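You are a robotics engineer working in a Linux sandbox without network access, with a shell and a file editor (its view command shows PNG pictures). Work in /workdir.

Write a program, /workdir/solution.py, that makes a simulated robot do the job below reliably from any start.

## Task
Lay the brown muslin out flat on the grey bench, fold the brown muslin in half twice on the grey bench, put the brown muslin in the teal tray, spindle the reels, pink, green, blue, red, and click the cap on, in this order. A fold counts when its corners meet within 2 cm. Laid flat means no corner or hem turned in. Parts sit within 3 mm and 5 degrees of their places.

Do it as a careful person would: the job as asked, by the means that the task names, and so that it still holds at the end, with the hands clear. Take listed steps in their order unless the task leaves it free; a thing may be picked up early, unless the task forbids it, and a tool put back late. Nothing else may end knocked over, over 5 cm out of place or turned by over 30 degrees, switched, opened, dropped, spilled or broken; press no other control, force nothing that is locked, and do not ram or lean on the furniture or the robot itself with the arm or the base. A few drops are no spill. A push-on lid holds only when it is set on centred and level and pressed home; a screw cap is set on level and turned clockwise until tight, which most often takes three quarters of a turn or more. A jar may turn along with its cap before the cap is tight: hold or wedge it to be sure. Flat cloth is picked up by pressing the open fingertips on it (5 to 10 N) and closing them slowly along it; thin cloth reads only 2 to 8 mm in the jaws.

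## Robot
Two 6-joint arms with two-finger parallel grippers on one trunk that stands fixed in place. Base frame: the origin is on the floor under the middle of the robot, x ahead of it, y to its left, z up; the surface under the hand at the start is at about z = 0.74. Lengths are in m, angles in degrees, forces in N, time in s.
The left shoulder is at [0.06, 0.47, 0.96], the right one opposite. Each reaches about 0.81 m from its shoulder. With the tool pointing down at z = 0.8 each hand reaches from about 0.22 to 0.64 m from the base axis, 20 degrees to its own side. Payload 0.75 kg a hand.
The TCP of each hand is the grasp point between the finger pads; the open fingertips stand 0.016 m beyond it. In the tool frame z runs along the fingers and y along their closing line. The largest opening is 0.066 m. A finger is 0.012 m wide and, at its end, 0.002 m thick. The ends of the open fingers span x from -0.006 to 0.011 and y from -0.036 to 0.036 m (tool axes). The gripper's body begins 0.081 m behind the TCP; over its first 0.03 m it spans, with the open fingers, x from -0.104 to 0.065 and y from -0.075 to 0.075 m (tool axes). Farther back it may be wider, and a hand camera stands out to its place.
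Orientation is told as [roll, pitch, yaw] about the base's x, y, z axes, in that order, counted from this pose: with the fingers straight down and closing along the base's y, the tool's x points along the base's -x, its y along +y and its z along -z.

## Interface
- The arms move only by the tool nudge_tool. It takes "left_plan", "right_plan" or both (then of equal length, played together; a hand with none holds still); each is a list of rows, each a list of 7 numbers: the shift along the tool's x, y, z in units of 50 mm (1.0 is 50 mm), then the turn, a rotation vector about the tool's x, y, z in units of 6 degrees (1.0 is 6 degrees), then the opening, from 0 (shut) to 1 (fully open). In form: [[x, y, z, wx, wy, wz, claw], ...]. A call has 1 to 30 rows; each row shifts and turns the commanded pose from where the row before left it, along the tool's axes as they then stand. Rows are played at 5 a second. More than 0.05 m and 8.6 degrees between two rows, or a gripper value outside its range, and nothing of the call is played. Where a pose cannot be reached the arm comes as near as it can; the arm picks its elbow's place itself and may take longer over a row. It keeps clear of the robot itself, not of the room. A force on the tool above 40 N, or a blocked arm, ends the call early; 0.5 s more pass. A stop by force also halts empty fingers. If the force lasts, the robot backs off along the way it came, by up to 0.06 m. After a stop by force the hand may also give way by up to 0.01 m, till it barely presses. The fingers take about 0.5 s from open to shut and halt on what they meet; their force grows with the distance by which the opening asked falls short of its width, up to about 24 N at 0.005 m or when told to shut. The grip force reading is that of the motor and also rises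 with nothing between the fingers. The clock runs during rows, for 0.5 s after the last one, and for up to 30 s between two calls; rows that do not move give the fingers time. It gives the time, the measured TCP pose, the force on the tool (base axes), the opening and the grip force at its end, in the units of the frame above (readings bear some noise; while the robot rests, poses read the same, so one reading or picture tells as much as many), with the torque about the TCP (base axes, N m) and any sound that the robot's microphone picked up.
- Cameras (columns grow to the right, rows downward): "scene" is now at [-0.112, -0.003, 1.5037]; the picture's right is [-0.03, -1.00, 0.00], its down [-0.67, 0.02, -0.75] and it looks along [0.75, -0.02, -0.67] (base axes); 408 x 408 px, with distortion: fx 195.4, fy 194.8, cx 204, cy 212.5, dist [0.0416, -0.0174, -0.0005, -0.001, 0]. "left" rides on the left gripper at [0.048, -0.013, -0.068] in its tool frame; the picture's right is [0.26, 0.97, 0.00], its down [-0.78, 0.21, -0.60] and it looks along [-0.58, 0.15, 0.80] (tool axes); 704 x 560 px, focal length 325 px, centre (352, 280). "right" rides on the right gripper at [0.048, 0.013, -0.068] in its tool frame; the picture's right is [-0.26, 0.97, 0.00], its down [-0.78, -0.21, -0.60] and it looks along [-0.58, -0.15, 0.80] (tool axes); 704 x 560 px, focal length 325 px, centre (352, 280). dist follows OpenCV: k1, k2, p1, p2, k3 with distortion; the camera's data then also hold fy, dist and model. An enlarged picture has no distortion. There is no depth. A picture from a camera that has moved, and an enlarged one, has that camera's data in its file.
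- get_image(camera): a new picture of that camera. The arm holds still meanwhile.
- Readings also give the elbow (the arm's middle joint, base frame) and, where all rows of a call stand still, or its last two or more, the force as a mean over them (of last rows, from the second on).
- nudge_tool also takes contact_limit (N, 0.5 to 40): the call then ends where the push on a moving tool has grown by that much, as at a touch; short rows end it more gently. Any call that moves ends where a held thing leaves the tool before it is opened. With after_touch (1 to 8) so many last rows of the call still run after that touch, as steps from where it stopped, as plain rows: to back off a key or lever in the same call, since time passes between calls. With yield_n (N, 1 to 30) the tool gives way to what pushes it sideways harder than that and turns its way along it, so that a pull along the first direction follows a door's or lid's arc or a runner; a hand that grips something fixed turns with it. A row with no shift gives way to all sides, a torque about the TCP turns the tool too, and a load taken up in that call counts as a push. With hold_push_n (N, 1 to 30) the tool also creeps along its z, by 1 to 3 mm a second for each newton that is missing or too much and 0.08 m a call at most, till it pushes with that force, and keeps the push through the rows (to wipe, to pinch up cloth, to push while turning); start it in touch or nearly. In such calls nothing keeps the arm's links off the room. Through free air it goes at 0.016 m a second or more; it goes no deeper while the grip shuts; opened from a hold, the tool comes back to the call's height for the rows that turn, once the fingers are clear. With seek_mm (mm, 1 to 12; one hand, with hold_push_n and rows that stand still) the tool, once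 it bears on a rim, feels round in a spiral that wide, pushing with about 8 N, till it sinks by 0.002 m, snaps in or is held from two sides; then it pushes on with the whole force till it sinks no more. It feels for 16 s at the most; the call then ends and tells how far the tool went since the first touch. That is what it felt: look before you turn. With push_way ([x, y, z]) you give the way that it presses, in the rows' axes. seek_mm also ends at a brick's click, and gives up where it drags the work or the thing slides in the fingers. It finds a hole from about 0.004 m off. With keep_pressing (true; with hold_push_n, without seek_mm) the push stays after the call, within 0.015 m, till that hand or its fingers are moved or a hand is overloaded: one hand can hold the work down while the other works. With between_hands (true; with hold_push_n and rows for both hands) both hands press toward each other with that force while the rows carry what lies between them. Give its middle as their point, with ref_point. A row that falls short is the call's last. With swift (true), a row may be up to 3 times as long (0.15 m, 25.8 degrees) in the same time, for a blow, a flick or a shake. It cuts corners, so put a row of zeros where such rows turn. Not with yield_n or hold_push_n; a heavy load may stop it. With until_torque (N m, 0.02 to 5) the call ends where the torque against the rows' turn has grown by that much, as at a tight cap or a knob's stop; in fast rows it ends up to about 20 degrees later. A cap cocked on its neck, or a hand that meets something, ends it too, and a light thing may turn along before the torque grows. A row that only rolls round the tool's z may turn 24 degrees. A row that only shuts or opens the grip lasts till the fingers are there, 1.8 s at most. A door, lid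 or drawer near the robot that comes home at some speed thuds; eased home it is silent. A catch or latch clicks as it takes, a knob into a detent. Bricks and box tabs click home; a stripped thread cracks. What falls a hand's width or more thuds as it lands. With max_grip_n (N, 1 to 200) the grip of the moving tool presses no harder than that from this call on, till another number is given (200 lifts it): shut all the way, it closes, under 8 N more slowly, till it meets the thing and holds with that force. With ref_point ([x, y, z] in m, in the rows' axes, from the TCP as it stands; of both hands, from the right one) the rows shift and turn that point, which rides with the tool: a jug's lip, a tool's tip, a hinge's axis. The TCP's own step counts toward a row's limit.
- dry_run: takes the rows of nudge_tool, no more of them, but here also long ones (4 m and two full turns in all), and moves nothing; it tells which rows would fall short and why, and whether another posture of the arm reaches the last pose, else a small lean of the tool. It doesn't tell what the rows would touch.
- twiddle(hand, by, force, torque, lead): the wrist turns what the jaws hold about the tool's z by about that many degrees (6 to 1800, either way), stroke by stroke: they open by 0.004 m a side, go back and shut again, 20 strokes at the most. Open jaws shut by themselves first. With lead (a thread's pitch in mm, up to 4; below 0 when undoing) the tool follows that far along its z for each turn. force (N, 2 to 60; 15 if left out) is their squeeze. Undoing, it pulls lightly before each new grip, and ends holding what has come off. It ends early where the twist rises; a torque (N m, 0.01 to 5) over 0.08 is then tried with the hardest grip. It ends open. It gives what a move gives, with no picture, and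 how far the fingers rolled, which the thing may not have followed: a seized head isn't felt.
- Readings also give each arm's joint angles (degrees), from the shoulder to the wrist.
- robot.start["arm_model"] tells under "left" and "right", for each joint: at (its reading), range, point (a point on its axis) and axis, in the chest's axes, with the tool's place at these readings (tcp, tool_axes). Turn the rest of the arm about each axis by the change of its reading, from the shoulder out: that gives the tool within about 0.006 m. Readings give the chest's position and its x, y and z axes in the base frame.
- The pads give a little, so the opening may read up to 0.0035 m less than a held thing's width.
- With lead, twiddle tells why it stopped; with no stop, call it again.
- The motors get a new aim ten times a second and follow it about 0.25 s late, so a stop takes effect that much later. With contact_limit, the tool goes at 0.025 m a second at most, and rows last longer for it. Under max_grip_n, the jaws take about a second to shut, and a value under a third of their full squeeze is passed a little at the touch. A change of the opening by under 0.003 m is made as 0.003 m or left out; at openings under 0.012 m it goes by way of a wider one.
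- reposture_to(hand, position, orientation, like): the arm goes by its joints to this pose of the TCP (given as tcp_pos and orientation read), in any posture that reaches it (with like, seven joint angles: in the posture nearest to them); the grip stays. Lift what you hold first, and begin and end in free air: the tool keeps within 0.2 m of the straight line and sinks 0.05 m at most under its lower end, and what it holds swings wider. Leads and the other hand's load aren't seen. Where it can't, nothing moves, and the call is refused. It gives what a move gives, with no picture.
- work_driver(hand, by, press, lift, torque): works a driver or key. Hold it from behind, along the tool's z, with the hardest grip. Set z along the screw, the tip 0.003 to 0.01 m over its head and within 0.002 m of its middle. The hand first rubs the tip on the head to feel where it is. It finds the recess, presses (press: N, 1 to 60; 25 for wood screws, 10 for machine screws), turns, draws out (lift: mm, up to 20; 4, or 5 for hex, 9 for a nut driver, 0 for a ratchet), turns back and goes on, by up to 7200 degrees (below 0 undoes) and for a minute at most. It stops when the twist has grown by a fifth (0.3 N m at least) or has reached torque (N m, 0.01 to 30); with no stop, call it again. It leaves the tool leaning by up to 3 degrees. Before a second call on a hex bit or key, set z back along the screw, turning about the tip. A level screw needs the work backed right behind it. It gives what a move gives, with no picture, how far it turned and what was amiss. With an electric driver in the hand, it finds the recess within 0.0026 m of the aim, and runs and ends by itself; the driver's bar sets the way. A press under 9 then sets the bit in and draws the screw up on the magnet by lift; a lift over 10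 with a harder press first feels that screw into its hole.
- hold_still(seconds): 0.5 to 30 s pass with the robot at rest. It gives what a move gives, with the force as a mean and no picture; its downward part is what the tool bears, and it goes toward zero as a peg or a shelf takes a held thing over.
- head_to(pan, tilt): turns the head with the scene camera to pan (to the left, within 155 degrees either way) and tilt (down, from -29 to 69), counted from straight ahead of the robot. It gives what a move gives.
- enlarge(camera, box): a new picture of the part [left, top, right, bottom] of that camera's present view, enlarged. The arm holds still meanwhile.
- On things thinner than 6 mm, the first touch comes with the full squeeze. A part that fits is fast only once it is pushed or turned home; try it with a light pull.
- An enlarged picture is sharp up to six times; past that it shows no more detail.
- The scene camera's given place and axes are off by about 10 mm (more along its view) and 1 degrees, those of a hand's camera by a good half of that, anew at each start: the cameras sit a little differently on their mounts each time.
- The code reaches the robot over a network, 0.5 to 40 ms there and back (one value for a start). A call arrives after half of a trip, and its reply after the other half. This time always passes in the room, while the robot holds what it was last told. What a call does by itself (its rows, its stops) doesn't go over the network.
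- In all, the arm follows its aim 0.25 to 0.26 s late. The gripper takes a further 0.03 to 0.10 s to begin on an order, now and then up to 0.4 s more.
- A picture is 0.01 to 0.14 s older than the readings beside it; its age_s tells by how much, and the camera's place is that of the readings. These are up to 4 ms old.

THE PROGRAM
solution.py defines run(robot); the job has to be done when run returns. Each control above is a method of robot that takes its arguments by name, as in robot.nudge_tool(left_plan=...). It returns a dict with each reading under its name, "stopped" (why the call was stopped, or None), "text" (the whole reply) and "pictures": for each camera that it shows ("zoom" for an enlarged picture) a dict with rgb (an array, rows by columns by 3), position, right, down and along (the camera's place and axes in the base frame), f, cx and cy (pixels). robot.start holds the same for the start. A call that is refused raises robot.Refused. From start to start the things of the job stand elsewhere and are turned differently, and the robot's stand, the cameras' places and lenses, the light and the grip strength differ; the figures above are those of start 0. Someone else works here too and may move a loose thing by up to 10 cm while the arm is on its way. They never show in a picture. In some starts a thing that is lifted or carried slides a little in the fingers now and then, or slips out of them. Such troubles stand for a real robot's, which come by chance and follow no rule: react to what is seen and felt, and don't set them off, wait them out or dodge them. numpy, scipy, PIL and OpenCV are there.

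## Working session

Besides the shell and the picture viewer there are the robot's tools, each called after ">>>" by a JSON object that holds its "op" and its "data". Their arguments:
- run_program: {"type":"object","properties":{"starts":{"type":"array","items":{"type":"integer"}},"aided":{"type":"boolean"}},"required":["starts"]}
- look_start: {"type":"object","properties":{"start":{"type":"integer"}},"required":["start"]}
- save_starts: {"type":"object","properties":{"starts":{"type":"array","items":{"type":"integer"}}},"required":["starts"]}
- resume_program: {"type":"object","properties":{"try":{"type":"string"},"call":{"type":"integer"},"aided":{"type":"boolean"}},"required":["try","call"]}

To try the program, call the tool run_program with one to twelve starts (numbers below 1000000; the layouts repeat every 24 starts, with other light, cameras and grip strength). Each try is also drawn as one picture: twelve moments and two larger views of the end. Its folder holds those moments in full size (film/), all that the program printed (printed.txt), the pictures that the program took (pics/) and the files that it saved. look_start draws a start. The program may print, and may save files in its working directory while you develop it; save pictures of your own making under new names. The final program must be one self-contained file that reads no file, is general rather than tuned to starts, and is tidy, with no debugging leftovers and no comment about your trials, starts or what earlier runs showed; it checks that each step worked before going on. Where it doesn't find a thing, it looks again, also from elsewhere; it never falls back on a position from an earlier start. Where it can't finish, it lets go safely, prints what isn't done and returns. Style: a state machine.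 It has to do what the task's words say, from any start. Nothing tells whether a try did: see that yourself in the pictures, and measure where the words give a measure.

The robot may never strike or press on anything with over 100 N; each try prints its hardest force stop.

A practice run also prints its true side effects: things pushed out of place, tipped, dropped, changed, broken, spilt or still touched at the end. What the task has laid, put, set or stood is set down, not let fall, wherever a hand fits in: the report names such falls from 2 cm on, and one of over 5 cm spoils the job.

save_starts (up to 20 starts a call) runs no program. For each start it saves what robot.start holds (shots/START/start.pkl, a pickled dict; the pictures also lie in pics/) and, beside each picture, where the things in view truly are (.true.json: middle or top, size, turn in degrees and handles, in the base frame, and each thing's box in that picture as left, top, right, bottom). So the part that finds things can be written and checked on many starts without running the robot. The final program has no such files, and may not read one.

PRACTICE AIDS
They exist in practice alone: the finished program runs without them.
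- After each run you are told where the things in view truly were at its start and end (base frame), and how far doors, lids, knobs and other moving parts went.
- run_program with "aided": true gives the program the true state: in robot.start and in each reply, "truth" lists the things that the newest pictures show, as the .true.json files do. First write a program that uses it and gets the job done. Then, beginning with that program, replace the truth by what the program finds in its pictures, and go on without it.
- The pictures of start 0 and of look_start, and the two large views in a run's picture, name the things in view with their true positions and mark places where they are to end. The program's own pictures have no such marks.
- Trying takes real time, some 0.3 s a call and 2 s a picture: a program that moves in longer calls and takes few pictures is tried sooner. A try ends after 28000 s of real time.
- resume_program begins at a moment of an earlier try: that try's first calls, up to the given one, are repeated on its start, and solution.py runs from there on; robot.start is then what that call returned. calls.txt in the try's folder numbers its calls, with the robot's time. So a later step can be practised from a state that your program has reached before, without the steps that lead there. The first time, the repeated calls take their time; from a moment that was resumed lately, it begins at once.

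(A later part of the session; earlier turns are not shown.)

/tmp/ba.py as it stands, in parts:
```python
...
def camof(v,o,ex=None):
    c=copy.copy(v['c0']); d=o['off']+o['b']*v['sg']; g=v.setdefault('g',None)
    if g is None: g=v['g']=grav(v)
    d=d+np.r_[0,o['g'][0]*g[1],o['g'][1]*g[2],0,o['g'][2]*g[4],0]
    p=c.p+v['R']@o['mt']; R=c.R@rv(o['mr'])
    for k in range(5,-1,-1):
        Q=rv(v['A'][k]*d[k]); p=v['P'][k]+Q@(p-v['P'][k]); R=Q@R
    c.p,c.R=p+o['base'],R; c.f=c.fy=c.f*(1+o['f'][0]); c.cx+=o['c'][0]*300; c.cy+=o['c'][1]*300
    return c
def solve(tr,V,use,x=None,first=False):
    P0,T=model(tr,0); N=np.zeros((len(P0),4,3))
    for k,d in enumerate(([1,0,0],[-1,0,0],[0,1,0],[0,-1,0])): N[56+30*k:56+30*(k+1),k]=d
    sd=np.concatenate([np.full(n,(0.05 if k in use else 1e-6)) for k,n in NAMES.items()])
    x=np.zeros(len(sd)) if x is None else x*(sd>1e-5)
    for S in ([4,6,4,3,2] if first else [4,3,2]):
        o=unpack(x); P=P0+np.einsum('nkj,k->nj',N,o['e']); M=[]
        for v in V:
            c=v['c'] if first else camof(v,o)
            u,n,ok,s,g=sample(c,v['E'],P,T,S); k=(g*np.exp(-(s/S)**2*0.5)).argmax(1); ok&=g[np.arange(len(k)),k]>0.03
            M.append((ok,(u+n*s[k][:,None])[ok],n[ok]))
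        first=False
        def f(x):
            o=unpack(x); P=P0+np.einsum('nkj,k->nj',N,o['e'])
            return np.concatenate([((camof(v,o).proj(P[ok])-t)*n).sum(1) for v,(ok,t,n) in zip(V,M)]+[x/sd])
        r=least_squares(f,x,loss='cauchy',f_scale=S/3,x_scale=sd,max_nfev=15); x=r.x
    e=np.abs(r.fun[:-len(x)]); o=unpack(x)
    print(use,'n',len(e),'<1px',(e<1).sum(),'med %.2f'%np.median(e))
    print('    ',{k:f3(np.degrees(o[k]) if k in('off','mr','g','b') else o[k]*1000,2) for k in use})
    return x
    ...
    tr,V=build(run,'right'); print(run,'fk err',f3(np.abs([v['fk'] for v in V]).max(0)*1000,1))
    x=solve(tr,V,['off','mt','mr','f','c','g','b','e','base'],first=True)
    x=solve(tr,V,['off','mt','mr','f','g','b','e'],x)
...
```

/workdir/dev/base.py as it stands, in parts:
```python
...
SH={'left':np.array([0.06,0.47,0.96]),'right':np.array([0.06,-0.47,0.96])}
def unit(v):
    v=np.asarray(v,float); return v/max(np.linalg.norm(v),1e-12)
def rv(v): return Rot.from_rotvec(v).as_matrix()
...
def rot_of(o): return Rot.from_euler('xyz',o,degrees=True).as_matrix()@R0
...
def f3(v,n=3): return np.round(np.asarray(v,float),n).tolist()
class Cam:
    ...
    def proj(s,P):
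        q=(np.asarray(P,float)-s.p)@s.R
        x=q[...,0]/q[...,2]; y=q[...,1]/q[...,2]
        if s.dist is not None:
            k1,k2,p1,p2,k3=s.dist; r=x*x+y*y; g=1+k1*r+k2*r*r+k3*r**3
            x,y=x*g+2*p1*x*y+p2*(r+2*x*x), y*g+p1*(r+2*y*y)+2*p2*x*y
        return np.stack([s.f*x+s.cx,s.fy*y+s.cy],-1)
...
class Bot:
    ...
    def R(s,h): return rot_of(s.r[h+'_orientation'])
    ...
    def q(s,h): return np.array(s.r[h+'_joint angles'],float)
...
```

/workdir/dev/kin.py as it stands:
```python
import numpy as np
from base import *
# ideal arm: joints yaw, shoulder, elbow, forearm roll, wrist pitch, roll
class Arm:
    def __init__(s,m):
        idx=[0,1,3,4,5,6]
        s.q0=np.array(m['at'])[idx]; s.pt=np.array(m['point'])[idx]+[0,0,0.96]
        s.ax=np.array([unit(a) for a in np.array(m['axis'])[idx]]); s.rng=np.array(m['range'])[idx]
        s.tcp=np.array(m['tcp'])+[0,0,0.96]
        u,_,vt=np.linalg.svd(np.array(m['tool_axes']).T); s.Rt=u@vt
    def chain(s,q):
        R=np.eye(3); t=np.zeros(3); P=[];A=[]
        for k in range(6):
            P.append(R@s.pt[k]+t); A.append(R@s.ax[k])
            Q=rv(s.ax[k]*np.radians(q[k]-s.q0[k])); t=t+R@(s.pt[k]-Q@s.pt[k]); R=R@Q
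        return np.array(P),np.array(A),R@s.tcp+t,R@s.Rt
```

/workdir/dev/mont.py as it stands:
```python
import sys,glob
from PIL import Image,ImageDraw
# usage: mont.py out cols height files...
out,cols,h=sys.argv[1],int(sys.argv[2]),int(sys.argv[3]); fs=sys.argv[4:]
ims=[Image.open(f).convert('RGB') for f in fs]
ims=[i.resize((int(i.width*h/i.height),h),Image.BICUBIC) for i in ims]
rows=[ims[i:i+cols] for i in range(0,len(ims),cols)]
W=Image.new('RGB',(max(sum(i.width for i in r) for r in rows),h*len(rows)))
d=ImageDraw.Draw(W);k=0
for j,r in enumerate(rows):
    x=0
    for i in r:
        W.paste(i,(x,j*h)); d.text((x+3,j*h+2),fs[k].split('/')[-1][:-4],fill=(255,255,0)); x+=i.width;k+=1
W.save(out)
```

View /workdir/view/a.png

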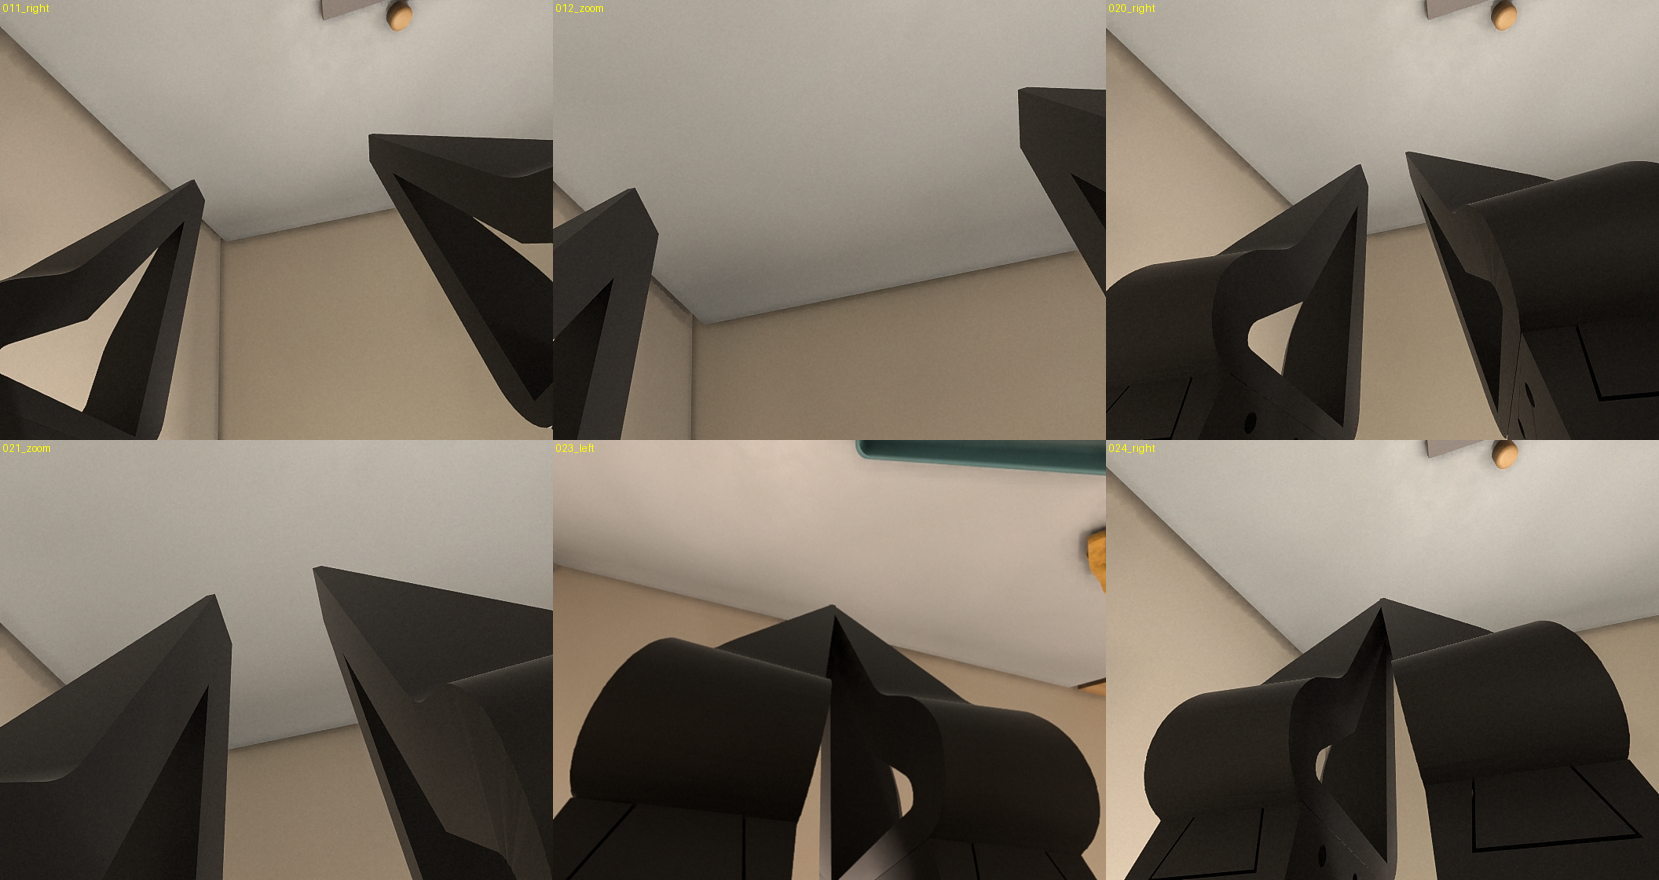

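View /workdir/view/b.png

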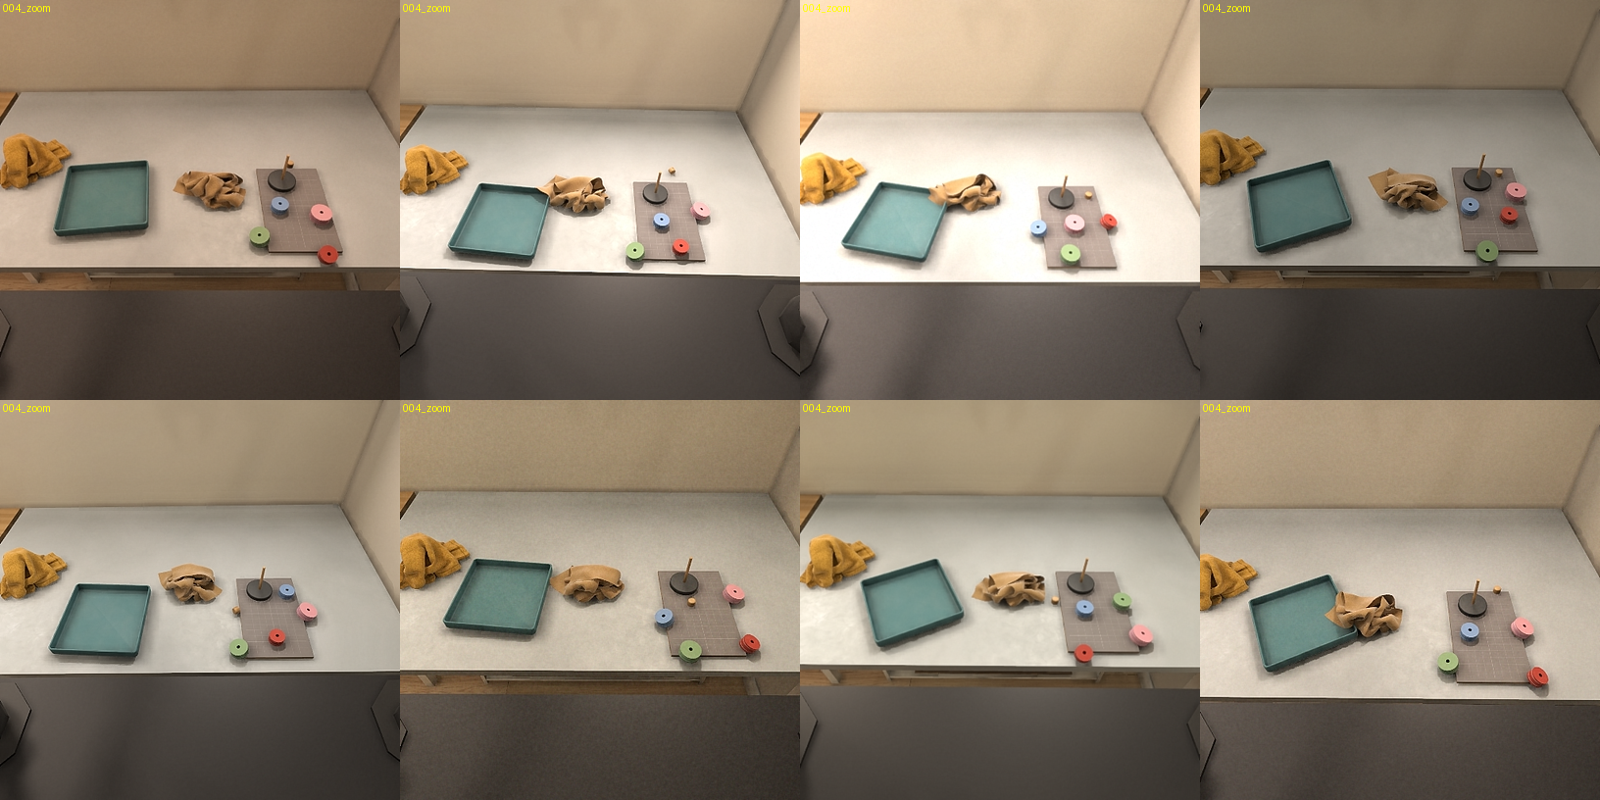

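```bash
cd /workdir; cat > /tmp/fing.py <<'E'
import sys,glob; sys.path.insert(0,'/workdir/dev')
from kin import *
from scipy.optimize import least_squares
from scipy.ndimage import map_coordinates, gaussian_filter
from scipy.sparse import lil_matrix
def lines(rgb):
    g=gaussian_filter(rgb.astype(float).mean(2),0.7)
    m=(g<75).astype(np.uint8); m=cv2.morphologyEx(m,cv2.MORPH_OPEN,np.ones((2,2)))
    n,lab,st,ce=cv2.connectedComponentsWithStats(m); o=np.argsort(-st[1:,4])[:2]+1; o=sorted(o,key=lambda k:ce[k][0]); out=[]
    for side,k in zip((-1,1),o):
        c=max(cv2.findContours((lab==k).astype(np.uint8),cv2.RETR_EXTERNAL,cv2.CHAIN_APPROX_NONE)[0],key=len)[:,0].astype(float)
        i=np.argmax(-side*c[:,0]*0.8-c[:,1]); c=np.roll(c,-i,0)
        if side==1: c=np.roll(c[::-1],1,0)
        # c[1:] runs along the outer edge, c[::-1] along the tip edge and the inner edge
        def fit(P):
            for it in range(2):
                mu=P.mean(0); d=np.linalg.svd(P-mu)[2][0]; nn=np.array([-d[1],d[0]])
                s=np.arange(-3,3.01,0.25); B=mu+np.outer((P-mu)@d,d); X=B[:,None]+s[None,:,None]*nn
                v=map_coordinates(g,[X[...,1],X[...,0]],order=1); w=np.diff(v,axis=1)**2; P=B+np.outer((w*(s[1:]-.125)).sum(1)/w.sum(1),nn)
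            mu=P.mean(0); d=np.linalg.svd(P-mu)[2][0]; t=(P-mu)@d
            return np.array([mu+d*t[0],mu+d*t[-1]])+0.5, np.abs((P-mu)@[-d[1],d[0]]).max()
        r=c[::-1]
        out.append((side,fit(c[10:90]),fit(r[7:19]),fit(r[45:200])))
    return out
D=[]
for run in sorted(glob.glob('runs/007_*')):
    out,tr,am=pickle.load(open(run+'/fing.pkl','rb'))
    for h in SH:
        obs=[]
        for hh,pic,r in out:
            if hh!=h or r[h+'_opening']<0.01: continue
            c=Cam(pic); R=rot_of(r[h+'_orientation']); p=np.array(r[h+'_tcp_pos'])
            mp,mR=R.T@(c.p-p),R.T@c.R
            for side,a,b,e in lines(pic['rgb']):
                for j,(L,err) in enumerate((a,b,e)):
                    if err<0.6 and (j!=1 or r[h+'_opening']>0.03): obs.append((side,r[h+'_opening'],j,L))
        D.append((run,h,c,mp,mR,obs)); print(run,h,c.f,f3(mp,4),len(obs),f3(mR[:,2]))
M0=np.array([[0.006,0.002,0.016],[0.015,0.02,-0.015],[0.006,0,0.016],[-0.006,0,0.016],[-0.006,0,0.016],[-0.012,0.003,-0.025]])
def res(x,show=False):
    M=M0+x[:18].reshape(6,3); o=[]
    for i,(run,h,c,mp,mR,obs) in enumerate(D):
        y=x[18+6*i:24+6*i]; p=mp+y[:3]; R=mR@rv(y[3:]); e=[]
        for side,w,j,L in obs:
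            A=(M[2*j:2*j+2]+[0,w/2,0])*[1,side,1]; q=(A-p)@R; u=q[:,:2]/q[:,2:]*c.f+[c.cx,c.cy]; d=unit(u[1]-u[0]); e+=list((L-u[0])@[-d[1],d[0]])
        o+=[np.array(e)/0.2,y[:3]/0.005,y[3:]/0.01]
        if show: print(run[-7:],h,'rms %.2f'%np.std(e),f3(y[:3]*1000,1),f3(np.degrees(y[3:]),2))
    o.append((M-M0)[[0,1,4,5],2]/0.0001); o.append((M-M0)[[2,3],0]/0.0001)
    return np.concatenate(o)
r=least_squares(res,np.zeros(18+6*len(D)),loss='soft_l1',x_scale=0.005); res(r.x,True)
print(np.round(M0+r.x[:18].reshape(6,3),5).tolist())
E
python3 /tmp/fing.py
```

```text
runs/007_start0 left 324.6 [0.0466, -0.0124, -0.0677] 15 [-0.577, 0.153, 0.802]
runs/007_start0 right 324.6 [0.0463, 0.0135, -0.0676] 15 [-0.577, -0.153, 0.802]
runs/007_start13 left 324.6 [0.0468, -0.012, -0.0679] 10 [-0.576, 0.155, 0.803]
runs/007_start13 right 324.6 [0.0473, 0.0138, -0.0681] 14 [-0.577, -0.151, 0.803]
runs/007_start15 left 324.6 [0.047, -0.0133, -0.0683] 10 [-0.577, 0.152, 0.802]
runs/007_start15 right 324.6 [0.0457, 0.0118, -0.0676] 13 [-0.577, -0.153, 0.803]
runs/007_start19 left 324.6 [0.0479, -0.0127, -0.0686] 12 [-0.576, 0.153, 0.803]
runs/007_start19 right 324.6 [0.0485, 0.0117, -0.0687] 15 [-0.576, -0.154, 0.803]/tmp/fing.py:17: RuntimeWarning: Mean of empty slice.
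  mu=P.mean(0); d=np.linalg.svd(P-mu)[2][0]; nn=np.array([-d[1],d[0]])
numpy/_core/_methods.py:136: RuntimeWarning: invalid value encountered in divide
  ret = um.true_divide(
/tmp/fing.py:20: RuntimeWarning: Mean of empty slice.
  mu=P.mean(0); d=np.linalg.svd(P-mu)[2][0]; t=(P-mu)@d
Traceback (most recent call last):
  File "/tmp/fing.py", line 34, in <module>
    for side,a,b,e in lines(pic['rgb']):
                      ~~~~~^^^^^^^^^^^^
  File "/tmp/fing.py", line 23, in lines
    out.append((side,fit(c[10:90]),fit(r[7:19]),fit(r[45:200])))
                                                ~~~^^^^^^^^^^^
  File "/tmp/fing.py", line 21, in fit
    return np.array([mu+d*t[0],mu+d*t[-1]])+0.5, np.abs((P-mu)@[-d[1],d[0]]).max()
                          ~^^^
IndexError: index 0 is out of bounds for axis 0 with size 0
```

```bash
cd /workdir; python3 - <<'E'
s=open('/tmp/fing.py').read()
s=s.replace("m=(g<75)","m=(g<0.5*(np.percentile(g,15)+np.percentile(g[:300],70))*0.9)")
s=s.replace("for side,a,b,e in lines(pic['rgb']):","""try: LL=lines(pic['rgb'])
            except Exception: continue
            if run.endswith('start0'): print('   ',f3(mp,4))
            for side,a,b,e in LL:""")
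s=s.replace("; print(run,h,c.f,f3(mp,4),len(obs),f3(mR[:,2]))","")
s=s.replace("print(run[-7:],h,","print(run[-7:],h,len(obs),f3(mp*1000,1),")
open('/tmp/fing.py','w').write(s)
E
python3 /tmp/fing.py 2>/dev/null
```

```text
    [0.0464, -0.0128, -0.0682]
    [0.0468, -0.0125, -0.0677]
    [0.0466, -0.0124, -0.0677]
    [0.0461, 0.0134, -0.0674]
    [0.0461, 0.0133, -0.0674]
    [0.0463, 0.0135, -0.0676]
_start0 left 15 [46.6, -12.4, -67.7] rms 3.47 [1.6, 1.1, 3.1] [-1.48, -0.17, -0.56]
_start0 right 11 [46.3, 13.5, -67.6] rms 30.01 [-2.4, 4.8, -10.9] [3.19, -6.77, 0.8]
start13 left 9 [46.8, -12.0, -67.9] rms 3.35 [7.9, -0.8, 4.1] [-1.33, -0.56, 0.03]
start13 right 9 [47.3, 13.8, -68.1] rms 13.50 [8.8, -25.7, -64.2] [13.59, 1.69, -2.43]
start15 left 12 [47.0, -13.3, -68.3] rms 3.48 [4.1, 2.1, 2.0] [-2.55, -0.56, 0.93]
start15 right 3 [45.7, 11.8, -67.6] rms 0.68 [33.3, -129.5, 2.0] [8.11, 57.93, -39.62]
start19 left 12 [47.9, -12.7, -68.6] rms 3.37 [-4.3, -2.9, 10.1] [-1.19, 0.28, 0.3]
start19 right 8 [48.5, 11.7, -68.7] rms 5.72 [6.3, -4.1, -1.4] [-0.14, 3.6, 0.12]
_start2 left 0 [46.6, -12.7, -67.5] rms nan [-0.0, -0.0, -0.0] [-0.0, -0.0, 0.0]
_start2 right 5 [46.2, 13.3, -67.5] rms 11.42 [-7.2, -24.0, -34.4] [3.25, 4.22, -6.5]
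_start3 left 13 [46.9, -12.3, -68.0] rms 3.43 [-1.8, 1.3, 5.3] [-1.51, 0.26, 0.41]
_start3 right 12 [46.9, 13.9, -68.1] rms 17.13 [-16.3, -18.7, -15.4] [9.42, 10.17, -5.44]
_start4 left 13 [47.9, -13.2, -68.4] rms 3.40 [1.1, 3.7, 0.7] [-1.21, -0.27, 0.46]
_start4 right 13 [47.9, 11.2, -68.2] rms 18.99 [-6.0, 0.7, 3.6] [4.04, -3.32, 0.06]
_start5 left 12 [47.6, -13.4, -68.2] rms 4.26 [1.2, 7.9, 5.7] [-0.31, -0.12, -0.35]
_start5 right 9 [46.6, 11.2, -68.0] rms 14.25 [-10.0, -35.2, -9.1] [6.83, 20.51, -15.04]
[[0.0061, 0.0135, 0.016], [0.01796, 0.01326, -0.015], [0.006, -0.00193, 0.0171], [-0.006, -0.03234, 0.01035], [-0.00178, 0.00016, 0.016], [-0.01602, 0.00444, -0.025]]
```

```bash
cd /workdir; python3 - <<'E'
s=open('/tmp/fing.py').read()
s=s.replace("i=np.argmax(-side*c[:,0]*0.8-c[:,1])","i=np.argmax(-side*c[:,0]*0.6-c[:,1])")
s=s.replace("            for side,a,b,e in LL:","""            im=pic['rgb'].copy()
            for side,a,b,e in LL:
                for (L,err),col in zip((a,b,e),((255,0,0),(0,255,0),(0,80,255))): cv2.line(im,tuple(L[0].astype(int)),tuple(L[1].astype(int)),col,2)
            cv2.imwrite(f"/tmp/f_{run[-2:]}_{h}_{r[h+'_opening']:.2f}.png",im[...,::-1])
            for side,a,b,e in LL:""")
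open('/tmp/fing.py','w').write(s)
E
python3 /tmp/fing.py 2>/dev/null | tail -1; python3 dev/mont.py view/a.png 3 300 /tmp/f_t0*
```

```text
[[0.00949, 0.00532, 0.016], [0.01724, 0.01589, -0.015], [0.006, 9e-05, 0.01788], [-0.006, 0.0014, 0.03032], [0.00083, -9e-05, 0.016], [-0.01402, 0.00416, -0.025]]
```

View /workdir/view/a.png

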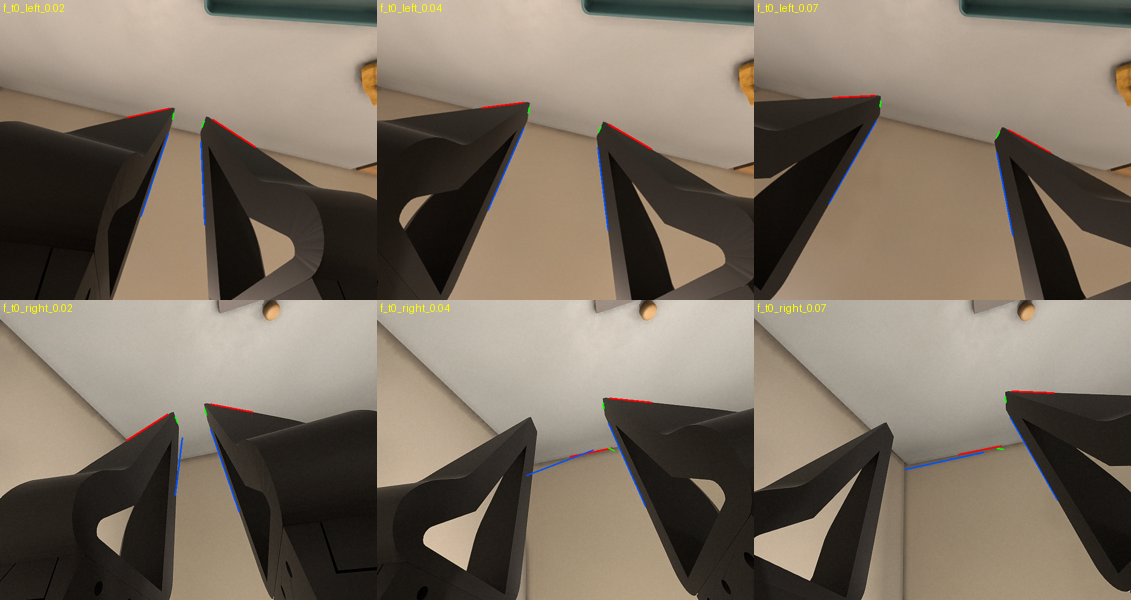

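```bash
cd /workdir; python3 - <<'E'
s=open('/tmp/fing.py').read()
s=s.replace("m=cv2.morphologyEx(m,cv2.MORPH_OPEN,np.ones((2,2)))","m=m&cv2.dilate(cv2.morphologyEx(m,cv2.MORPH_OPEN,np.ones((7,7))),np.ones((11,11)))")
s=s.replace("*0.9)","*0.8)").replace("loss='soft_l1'","loss='cauchy',f_scale=3").replace("r=least_squares(res,np.zeros(18+6*len(D))","x0=least_squares(res,np.zeros(18+6*len(D)),loss='cauchy',f_scale=30,x_scale=0.005).x\nr=least_squares(res,x0")
s=s.replace("'rms %.2f'%np.std(e)","'med %.2f'%np.median(np.abs(e))").replace("if err<0.6","if err<0.45").replace("if run.endswith('start0'): print('   ',f3(mp,4))","")
open('/tmp/fing.py','w').write(s)
E
python3 /tmp/fing.py 2>/dev/null
```

```text
_start0 left 15 [46.6, -12.4, -67.7] med 0.20 [1.0, 1.1, -2.3] [0.06, 0.21, -0.29]
_start0 right 15 [46.3, 13.5, -67.6] med 0.24 [1.6, -3.6, -5.7] [-0.44, -0.13, 0.35]
start13 left 10 [46.8, -12.0, -67.9] med 0.25 [7.4, -0.8, -3.8] [-0.15, -0.37, 0.2]
start13 right 14 [47.3, 13.8, -68.1] med 0.15 [1.3, -8.8, 8.3] [-0.2, -0.39, -0.18]
start15 left 11 [47.0, -13.3, -68.3] med 0.07 [2.9, 1.5, -4.6] [-0.46, 0.15, 0.99]
start15 right 13 [45.7, 11.8, -67.6] med 0.10 [-2.1, -3.1, 2.3] [0.27, -0.76, 0.62]
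start19 left 12 [47.9, -12.7, -68.6] med 0.07 [-4.1, -2.6, 4.8] [-0.12, 0.3, 0.62]
start19 right 14 [48.5, 11.7, -68.7] med 0.07 [6.8, 2.2, -5.4] [-0.55, 0.05, 0.32]
_start2 left 13 [46.6, -12.7, -67.5] med 0.10 [-6.5, 5.5, 13.9] [-0.35, 0.07, -0.3]
_start2 right 11 [46.2, 13.3, -67.5] med 0.09 [-8.6, -5.8, 6.6] [-0.42, 0.27, 0.07]
_start3 left 14 [46.9, -12.3, -68.0] med 0.13 [-2.1, 1.3, 0.3] [-0.13, 0.54, 0.61]
_start3 right 10 [46.9, 13.9, -68.1] med 0.14 [-5.7, -2.2, -0.8] [0.5, 0.78, -0.09]
_start4 left 13 [47.9, -13.2, -68.4] med 0.09 [0.5, 3.7, -5.0] [0.28, 0.05, 0.63]
_start4 right 15 [47.9, 11.2, -68.2] med 0.07 [-1.9, -2.3, 5.0] [0.44, -0.37, 0.18]
_start5 left 12 [47.6, -13.4, -68.2] med 0.22 [1.3, 7.7, 1.1] [0.67, 0.24, -0.06]
_start5 right 11 [46.6, 11.2, -68.0] med 0.12 [9.5, 1.4, -10.3] [0.08, 0.08, -0.65]
[[0.01042, 0.00124, 0.016], [0.01655, 0.01506, -0.015], [0.006, -0.00011, 0.0148], [-0.006, -0.00044, 0.01406], [0.00126, -0.00026, 0.016], [-0.01377, 0.00395, -0.025]]
```

```bash
cd /workdir; python3 - <<'E'
s=open('/tmp/ba.py').read()
s=s.replace("base=3)","base=3,br=2,ln=2)")
s=s.replace("    c.p,c.R=p+o['base'],R;","    p=p+unit(v['P'][2]-v['P'][1])*o['ln'][0]+unit(v['P'][4]-v['P'][2])*o['ln'][1]; Q=rv(np.r_[o['br'],0]); p=v['P'][1]+Q@(p-v['P'][1]); R=Q@R\n    c.p,c.R=p+o['base'],R;")
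s=s.replace("M.append((ok,(u+n*s[k][:,None])[ok],n[ok]))","k=np.clip(k,1,len(s)-2); I=np.arange(len(k)); a,b_,c_=g[I,k-1],g[I,k],g[I,k+1]; off=s[k]+0.5*np.clip(0.5*(a-c_)/np.minimum(a-2*b_+c_,-1e-9),-1,1); ok[86:116]=False\n            M.append((ok,(u+n*off[:,None])[ok],n[ok]))")
s=s.replace("f_scale=S/3","f_scale=S/6").replace("[x/sd])","[x/sd*0.2])").replace("(0.05 if k in use","((0.05 if k!='mr' else 0.012) if k in use")
s=s[:s.index("    x=solve(tr,V,['off','mt','mr','f','c'")]+"""    x=solve(tr,V,['off','mt','mr','f','c','g','b','e','base','br','ln'],first=True)
    solve(tr,V,['off','mt','mr','e','base','br'],x)
    solve(tr,V,['off','mt','mr','e','base'],x)
"""
s=s.replace("('off','mr','g','b')","('off','mr','g','b','br')")
open('/tmp/ba.py','w').write(s)
E
export OMP_NUM_THREADS=1; time python3 /tmp/ba.py runs/006_start0 runs/006_start2 runs/006_start3 runs/006_start4
```

```text
runs/006_start0 fk err [0.5, 0.4, 0.7]
['off', 'mt', 'mr', 'f', 'c', 'g', 'b', 'e', 'base', 'br', 'ln'] n 2048 <1px 1929 med 0.17
     {'off': [0.27, 0.03, -0.27, -0.73, 2.08, 1.15], 'mt': [-1.3, -3.37, -6.25], 'mr': [-0.49, 0.2, 0.1], 'f': [1.24], 'c': [-1.48, -0.05], 'g': [0.01, -0.05, 0.02], 'b': [0.01, 0.0, 0.01, 0.01, 0.01, -0.01], 'e': [10.84, 0.0, 15.12, 9.23], 'base': [2.86, -0.3, -4.01], 'br': [-0.03, -0.04], 'ln': [0.41, 0.43]}
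['off', 'mt', 'mr', 'e', 'base', 'br'] n 2049 <1px 1924 med 0.18
     {'off': [0.29, 0.09, -0.36, -0.74, 1.94, 1.26], 'mt': [-1.66, -3.17, -5.73], 'mr': [-0.47, 0.28, -0.01], 'e': [11.04, -0.0, 14.35, 9.19], 'base': [3.2, -0.27, -2.9], 'br': [-0.02, -0.03]}
['off', 'mt', 'mr', 'e', 'base'] n 2048 <1px 1930 med 0.19
     {'off': [0.3, 0.08, -0.35, -0.76, 1.93, 1.25], 'mt': [-1.63, -3.12, -5.77], 'mr': [-0.48, 0.26, 0.01], 'e': [11.04, -0.0, 15.69, 9.13], 'base': [3.26, -0.34, -2.82]}
runs/006_start2 fk err [0.6, 0.6, 0.5]
['off', 'mt', 'mr', 'f', 'c', 'g', 'b', 'e', 'base', 'br', 'ln'] n 1844 <1px 1689 med 0.18
     {'off': [-0.67, 0.22, -0.34, 1.74, -1.1, -6.92], 'mt': [-12.25, -0.47, 5.76], 'mr': [-0.45, -3.62, 5.38], 'f': [3.79], 'c': [0.41, 2.92], 'g': [-0.0, -0.09, -0.02], 'b': [-0.01, 0.0, -0.01, 0.01, -0.02, -0.02], 'e': [10.16, -0.0, 32.01, 9.3], 'base': [-7.84, -2.1, -3.74], 'br': [0.04, -0.16], 'ln': [0.16, -0.41]}
['off', 'mt', 'mr', 'e', 'base', 'br'] n 1848 <1px 1696 med 0.19
     {'off': [-0.67, 0.18, -0.39, 1.73, -1.34, -2.55], 'mt': [-11.99, -3.43, 7.47], 'mr': [-0.3, -1.01, 1.89], 'e': [10.05, -0.0, 36.38, 9.57], 'base': [-7.69, -1.86, -1.18], 'br': [0.03, -0.11]}
['off', 'mt', 'mr', 'e', 'base'] n 1848 <1px 1706 med 0.20
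     {'off': [-0.66, 0.1, -0.34, 1.7, -1.38, -1.85], 'mt': [-11.72, -3.79, 7.65], 'mr': [-0.32, -0.6, 1.34], 'e': [9.84, 0.0, 36.9, 9.81], 'base': [-7.51, -1.7, -0.52]}
runs/006_start3 fk err [0.5, 0.7, 0.8]
['off', 'mt', 'mr', 'f', 'c', 'g', 'b', 'e', 'base', 'br', 'ln'] n 2014 <1px 1822 med 0.23
     {'off': [0.14, 0.12, -0.28, -0.53, 1.29, 0.57], 'mt': [-8.19, -0.75, 0.99], 'mr': [0.69, 0.63, 0.03], 'f': [-0.72], 'c': [-0.54, -4.29], 'g': [-0.01, 0.01, 0.24], 'b': [-0.02, -0.0, -0.01, -0.02, -0.01, -0.01], 'e': [10.79, 0.0, 10.69, 9.65], 'base': [2.83, -1.46, 0.17], 'br': [0.1, 0.08], 'ln': [0.14, -0.1]}
['off', 'mt', 'mr', 'e', 'base', 'br'] n 2016 <1px 1837 med 0.24
     {'off': [0.17, -0.0, -0.15, -0.55, 1.26, 0.0], 'mt': [-8.33, -0.17, -1.05], 'mr': [0.53, 0.3, 0.51], 'e': [10.71, -0.0, 12.73, 9.71], 'base': [3.23, -1.45, -0.69], 'br': [0.08, 0.14]}
['off', 'mt', 'mr', 'e', 'base'] n 2019 <1px 1831 med 0.28
     {'off': [0.11, 0.01, -0.18, -0.47, 1.31, 1.69], 'mt': [-8.1, -1.61, -1.27], 'mr': [0.57, 1.35, -0.89], 'e': [11.23, 0.0, 10.46, 10.1], 'base': [2.96, -0.99, -1.45]}
runs/006_start4 fk err [0.4, 0.5, 0.7]
['off', 'mt', 'mr', 'f', 'c', 'g', 'b', 'e', 'base', 'br', 'ln'] n 2294 <1px 2150 med 0.21
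     {'off': [2.13, -0.12, -0.23, -6.6, -0.38, -2.07], 'mt': [-2.48, -4.12, 3.61], 'mr': [0.26, 0.27, -0.45], 'f': [2.64], 'c': [-0.5, 2.78], 'g': [0.01, 0.04, -0.17], 'b': [-0.01, -0.01, -0.0, -0.0, -0.0, 0.0], 'e': [11.0, 0.0, 14.06, 9.53], 'base': [-1.1, 6.16, -1.64], 'br': [-0.53, -0.05], 'ln': [-0.04, 0.43]}
['off', 'mt', 'mr', 'e', 'base', 'br'] n 2295 <1px 2157 med 0.21
     {'off': [2.14, 0.03, -0.08, -6.61, -0.47, -1.08], 'mt': [-2.76, -4.84, 4.95], 'mr': [0.37, 0.85, -1.24], 'e': [11.33, 0.0, 14.1, 9.9], 'base': [-1.06, 6.13, -0.43], 'br': [-0.52, -0.02]}
['off', 'mt', 'mr', 'e', 'base'] n 2285 <1px 1990 med 0.36
     {'off': [2.33, 0.18, -0.11, -6.76, -0.47, -2.5], 'mt': [-2.98, -2.9, 5.0], 'mr': [0.29, -0.16, -0.02], 'e': [13.74, -0.0, -24.39, 7.23], 'base': [-0.94, 3.73, -1.32]}
real	0m43.583s
user	0m42.650s
sys	0m0.849s
```

```bash
cd /workdir; cat > /tmp/col.py <<'E'
import sys,json; sys.path.insert(0,'/workdir/dev')
from base import *
S={}
def white(c):
    X,Y=np.meshgrid(np.arange(0.3,0.85,0.01),np.arange(-0.6,0.5,0.01)); P=np.stack([X,Y,X*0+0.74],-1).reshape(-1,3)
    u=c.proj(P); H,W=c.rgb.shape[:2]; ok=((P-c.p)@c.R[:,2]>0.05)&(u[:,0]>0)&(u[:,0]<W)&(u[:,1]>0)&(u[:,1]<H)
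    v=c.rgb[u[ok,1].astype(int),u[ok,0].astype(int)].astype(float); m=v.min(1); v=v[(m>np.percentile(m,55))&(m<=np.percentile(m,90))]
    return np.median(v,0)
for s in range(24):
    d=pickle.load(open(f'shots/{s}/start.pkl','rb'))
    for cam in ['scene','left','right']:
        c=Cam(d['pictures'][cam]); w=white(c); S.setdefault('white '+cam,[]).append(w)
        for t in json.load(open(f'shots/{s}/pics/000_{cam}.true.json'))['things']:
            if 'box' not in t or 'spindle' in t['name'] or t['name']=='grey bench': continue
            l,tp,r,b=t['box']
            if min(r-l,b-tp)<(5 if cam=='scene' else 14) or ('reel' in t['name'] and not 0.75<(r-l)/(b-tp)<1.35): continue
            px=c.rgb[tp+(b-tp)//4:b-(b-tp)//4+1,l+(r-l)//4:r-(r-l)//4+1].reshape(-1,3).astype(float)/w
            px=px[px.max(1)>0.4]
            if len(px)<4: continue
            v=np.median(px,0); hsv=cv2.cvtColor(v.astype(np.float32)[None,None],cv2.COLOR_RGB2HSV)[0,0]
            if hsv[0]>300: hsv[0]-=360
            S.setdefault(t['name']+(' S' if cam=='scene' else ' H'),[]).append(hsv)
for k in sorted(S):
    v=np.array(S[k]); print(k.ljust(24),len(v),*[f3(np.percentile(v[:,i],[0,8,50,92,100]),2 if v[:,i].max()<3 else 0) for i in range(3)])
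E
python3 /tmp/col.py
```

```text
blue lace reel H         29 [216.0, 216.0, 217.0, 218.0, 218.0] [0.3, 0.32, 0.33, 0.34, 0.34] [0.84, 1.08, 1.16, 1.24, 1.33]
blue lace reel S         24 [215.0, 216.0, 217.0, 218.0, 220.0] [0.25, 0.28, 0.3, 0.32, 0.32] [0.88, 1.02, 1.09, 1.16, 1.2]
brown muslin H           40 [30.0, 31.0, 31.0, 33.0, 37.0] [0.34, 0.42, 0.46, 0.48, 0.49] [0.57, 0.7, 0.82, 0.94, 1.13]
brown muslin S           24 [29.0, 30.0, 31.0, 33.0, 34.0] [0.32, 0.39, 0.43, 0.46, 0.47] [0.55, 0.64, 0.73, 0.82, 0.98]
green lace reel H        16 [93.0, 94.0, 96.0, 98.0, 99.0] [0.23, 0.24, 0.25, 0.27, 0.29] [0.77, 0.84, 0.96, 1.02, 1.03]
green lace reel S        24 [94.0, 94.0, 96.0, 99.0, 100.0] [0.21, 0.22, 0.24, 0.25, 0.27] [0.82, 0.85, 0.96, 0.99, 1.0]
pink lace reel H         24 [-10.32, -10.19, -8.79, -6.97, -5.96] [0.26, 0.27, 0.3, 0.31, 0.32] [0.62, 1.19, 1.27, 1.35, 1.4]
pink lace reel S         24 [-45.67, -10.38, -9.08, -7.73, -5.46] [0.07, 0.23, 0.27, 0.29, 0.3] [1.01, 1.15, 1.23, 1.3, 1.33]
red lace reel H          16 [5.0, 5.0, 5.0, 6.0, 6.0] [0.61, 0.61, 0.64, 0.66, 0.66] [0.69, 0.92, 1.03, 1.11, 1.16]
red lace reel S          24 [4.0, 5.0, 5.0, 6.0, 6.0] [0.54, 0.57, 0.59, 0.61, 0.63] [0.8, 0.85, 0.96, 1.01, 1.08]
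small project board H    48 [-52.0, -6.0, 7.0, 14.0, 19.0] [0.02, 0.05, 0.08, 0.09, 0.12] [0.65, 0.71, 0.76, 0.8, 0.85]
small project board S    24 [-5.0, -2.0, 8.0, 13.0, 16.0] [0.05, 0.06, 0.08, 0.11, 0.12] [0.7, 0.71, 0.76, 0.79, 0.81]
teal tray H              20 [183.0, 185.0, 187.0, 190.0, 191.0] [0.17, 0.2, 0.23, 0.25, 0.29] [0.75, 0.78, 0.84, 0.9, 0.92]
teal tray S              20 [185.0, 185.0, 187.0, 188.0, 189.0] [0.21, 0.23, 0.27, 0.28, 0.28] [0.74, 0.75, 0.81, 0.91, 0.92]
white left               24 [124.0, 141.0, 168.0, 196.0, 211.0] [122.0, 137.0, 160.0, 187.0, 200.0] [113.0, 128.0, 150.0, 174.0, 188.0]
white right              24 [137.0, 159.0, 180.0, 196.0, 200.0] [140.0, 156.0, 178.0, 189.0, 197.0] [132.0, 143.0, 166.0, 179.0, 188.0]
white scene              24 [133.0, 161.0, 188.0, 215.0, 253.0] [128.0, 153.0, 180.0, 206.0, 241.0] [123.0, 140.0, 167.0, 194.0, 226.0]
wooden end cap H         26 [31.0, 31.0, 32.0, 33.0, 35.0] [0.39, 0.39, 0.42, 0.49, 0.51] [0.89, 0.92, 1.13, 1.19, 1.23]
wooden end cap S         8 [27.0, 27.0, 30.0, 32.0, 32.0] [0.17, 0.19, 0.28, 0.37, 0.39] [0.75, 0.75, 0.9, 0.97, 0.97]
```

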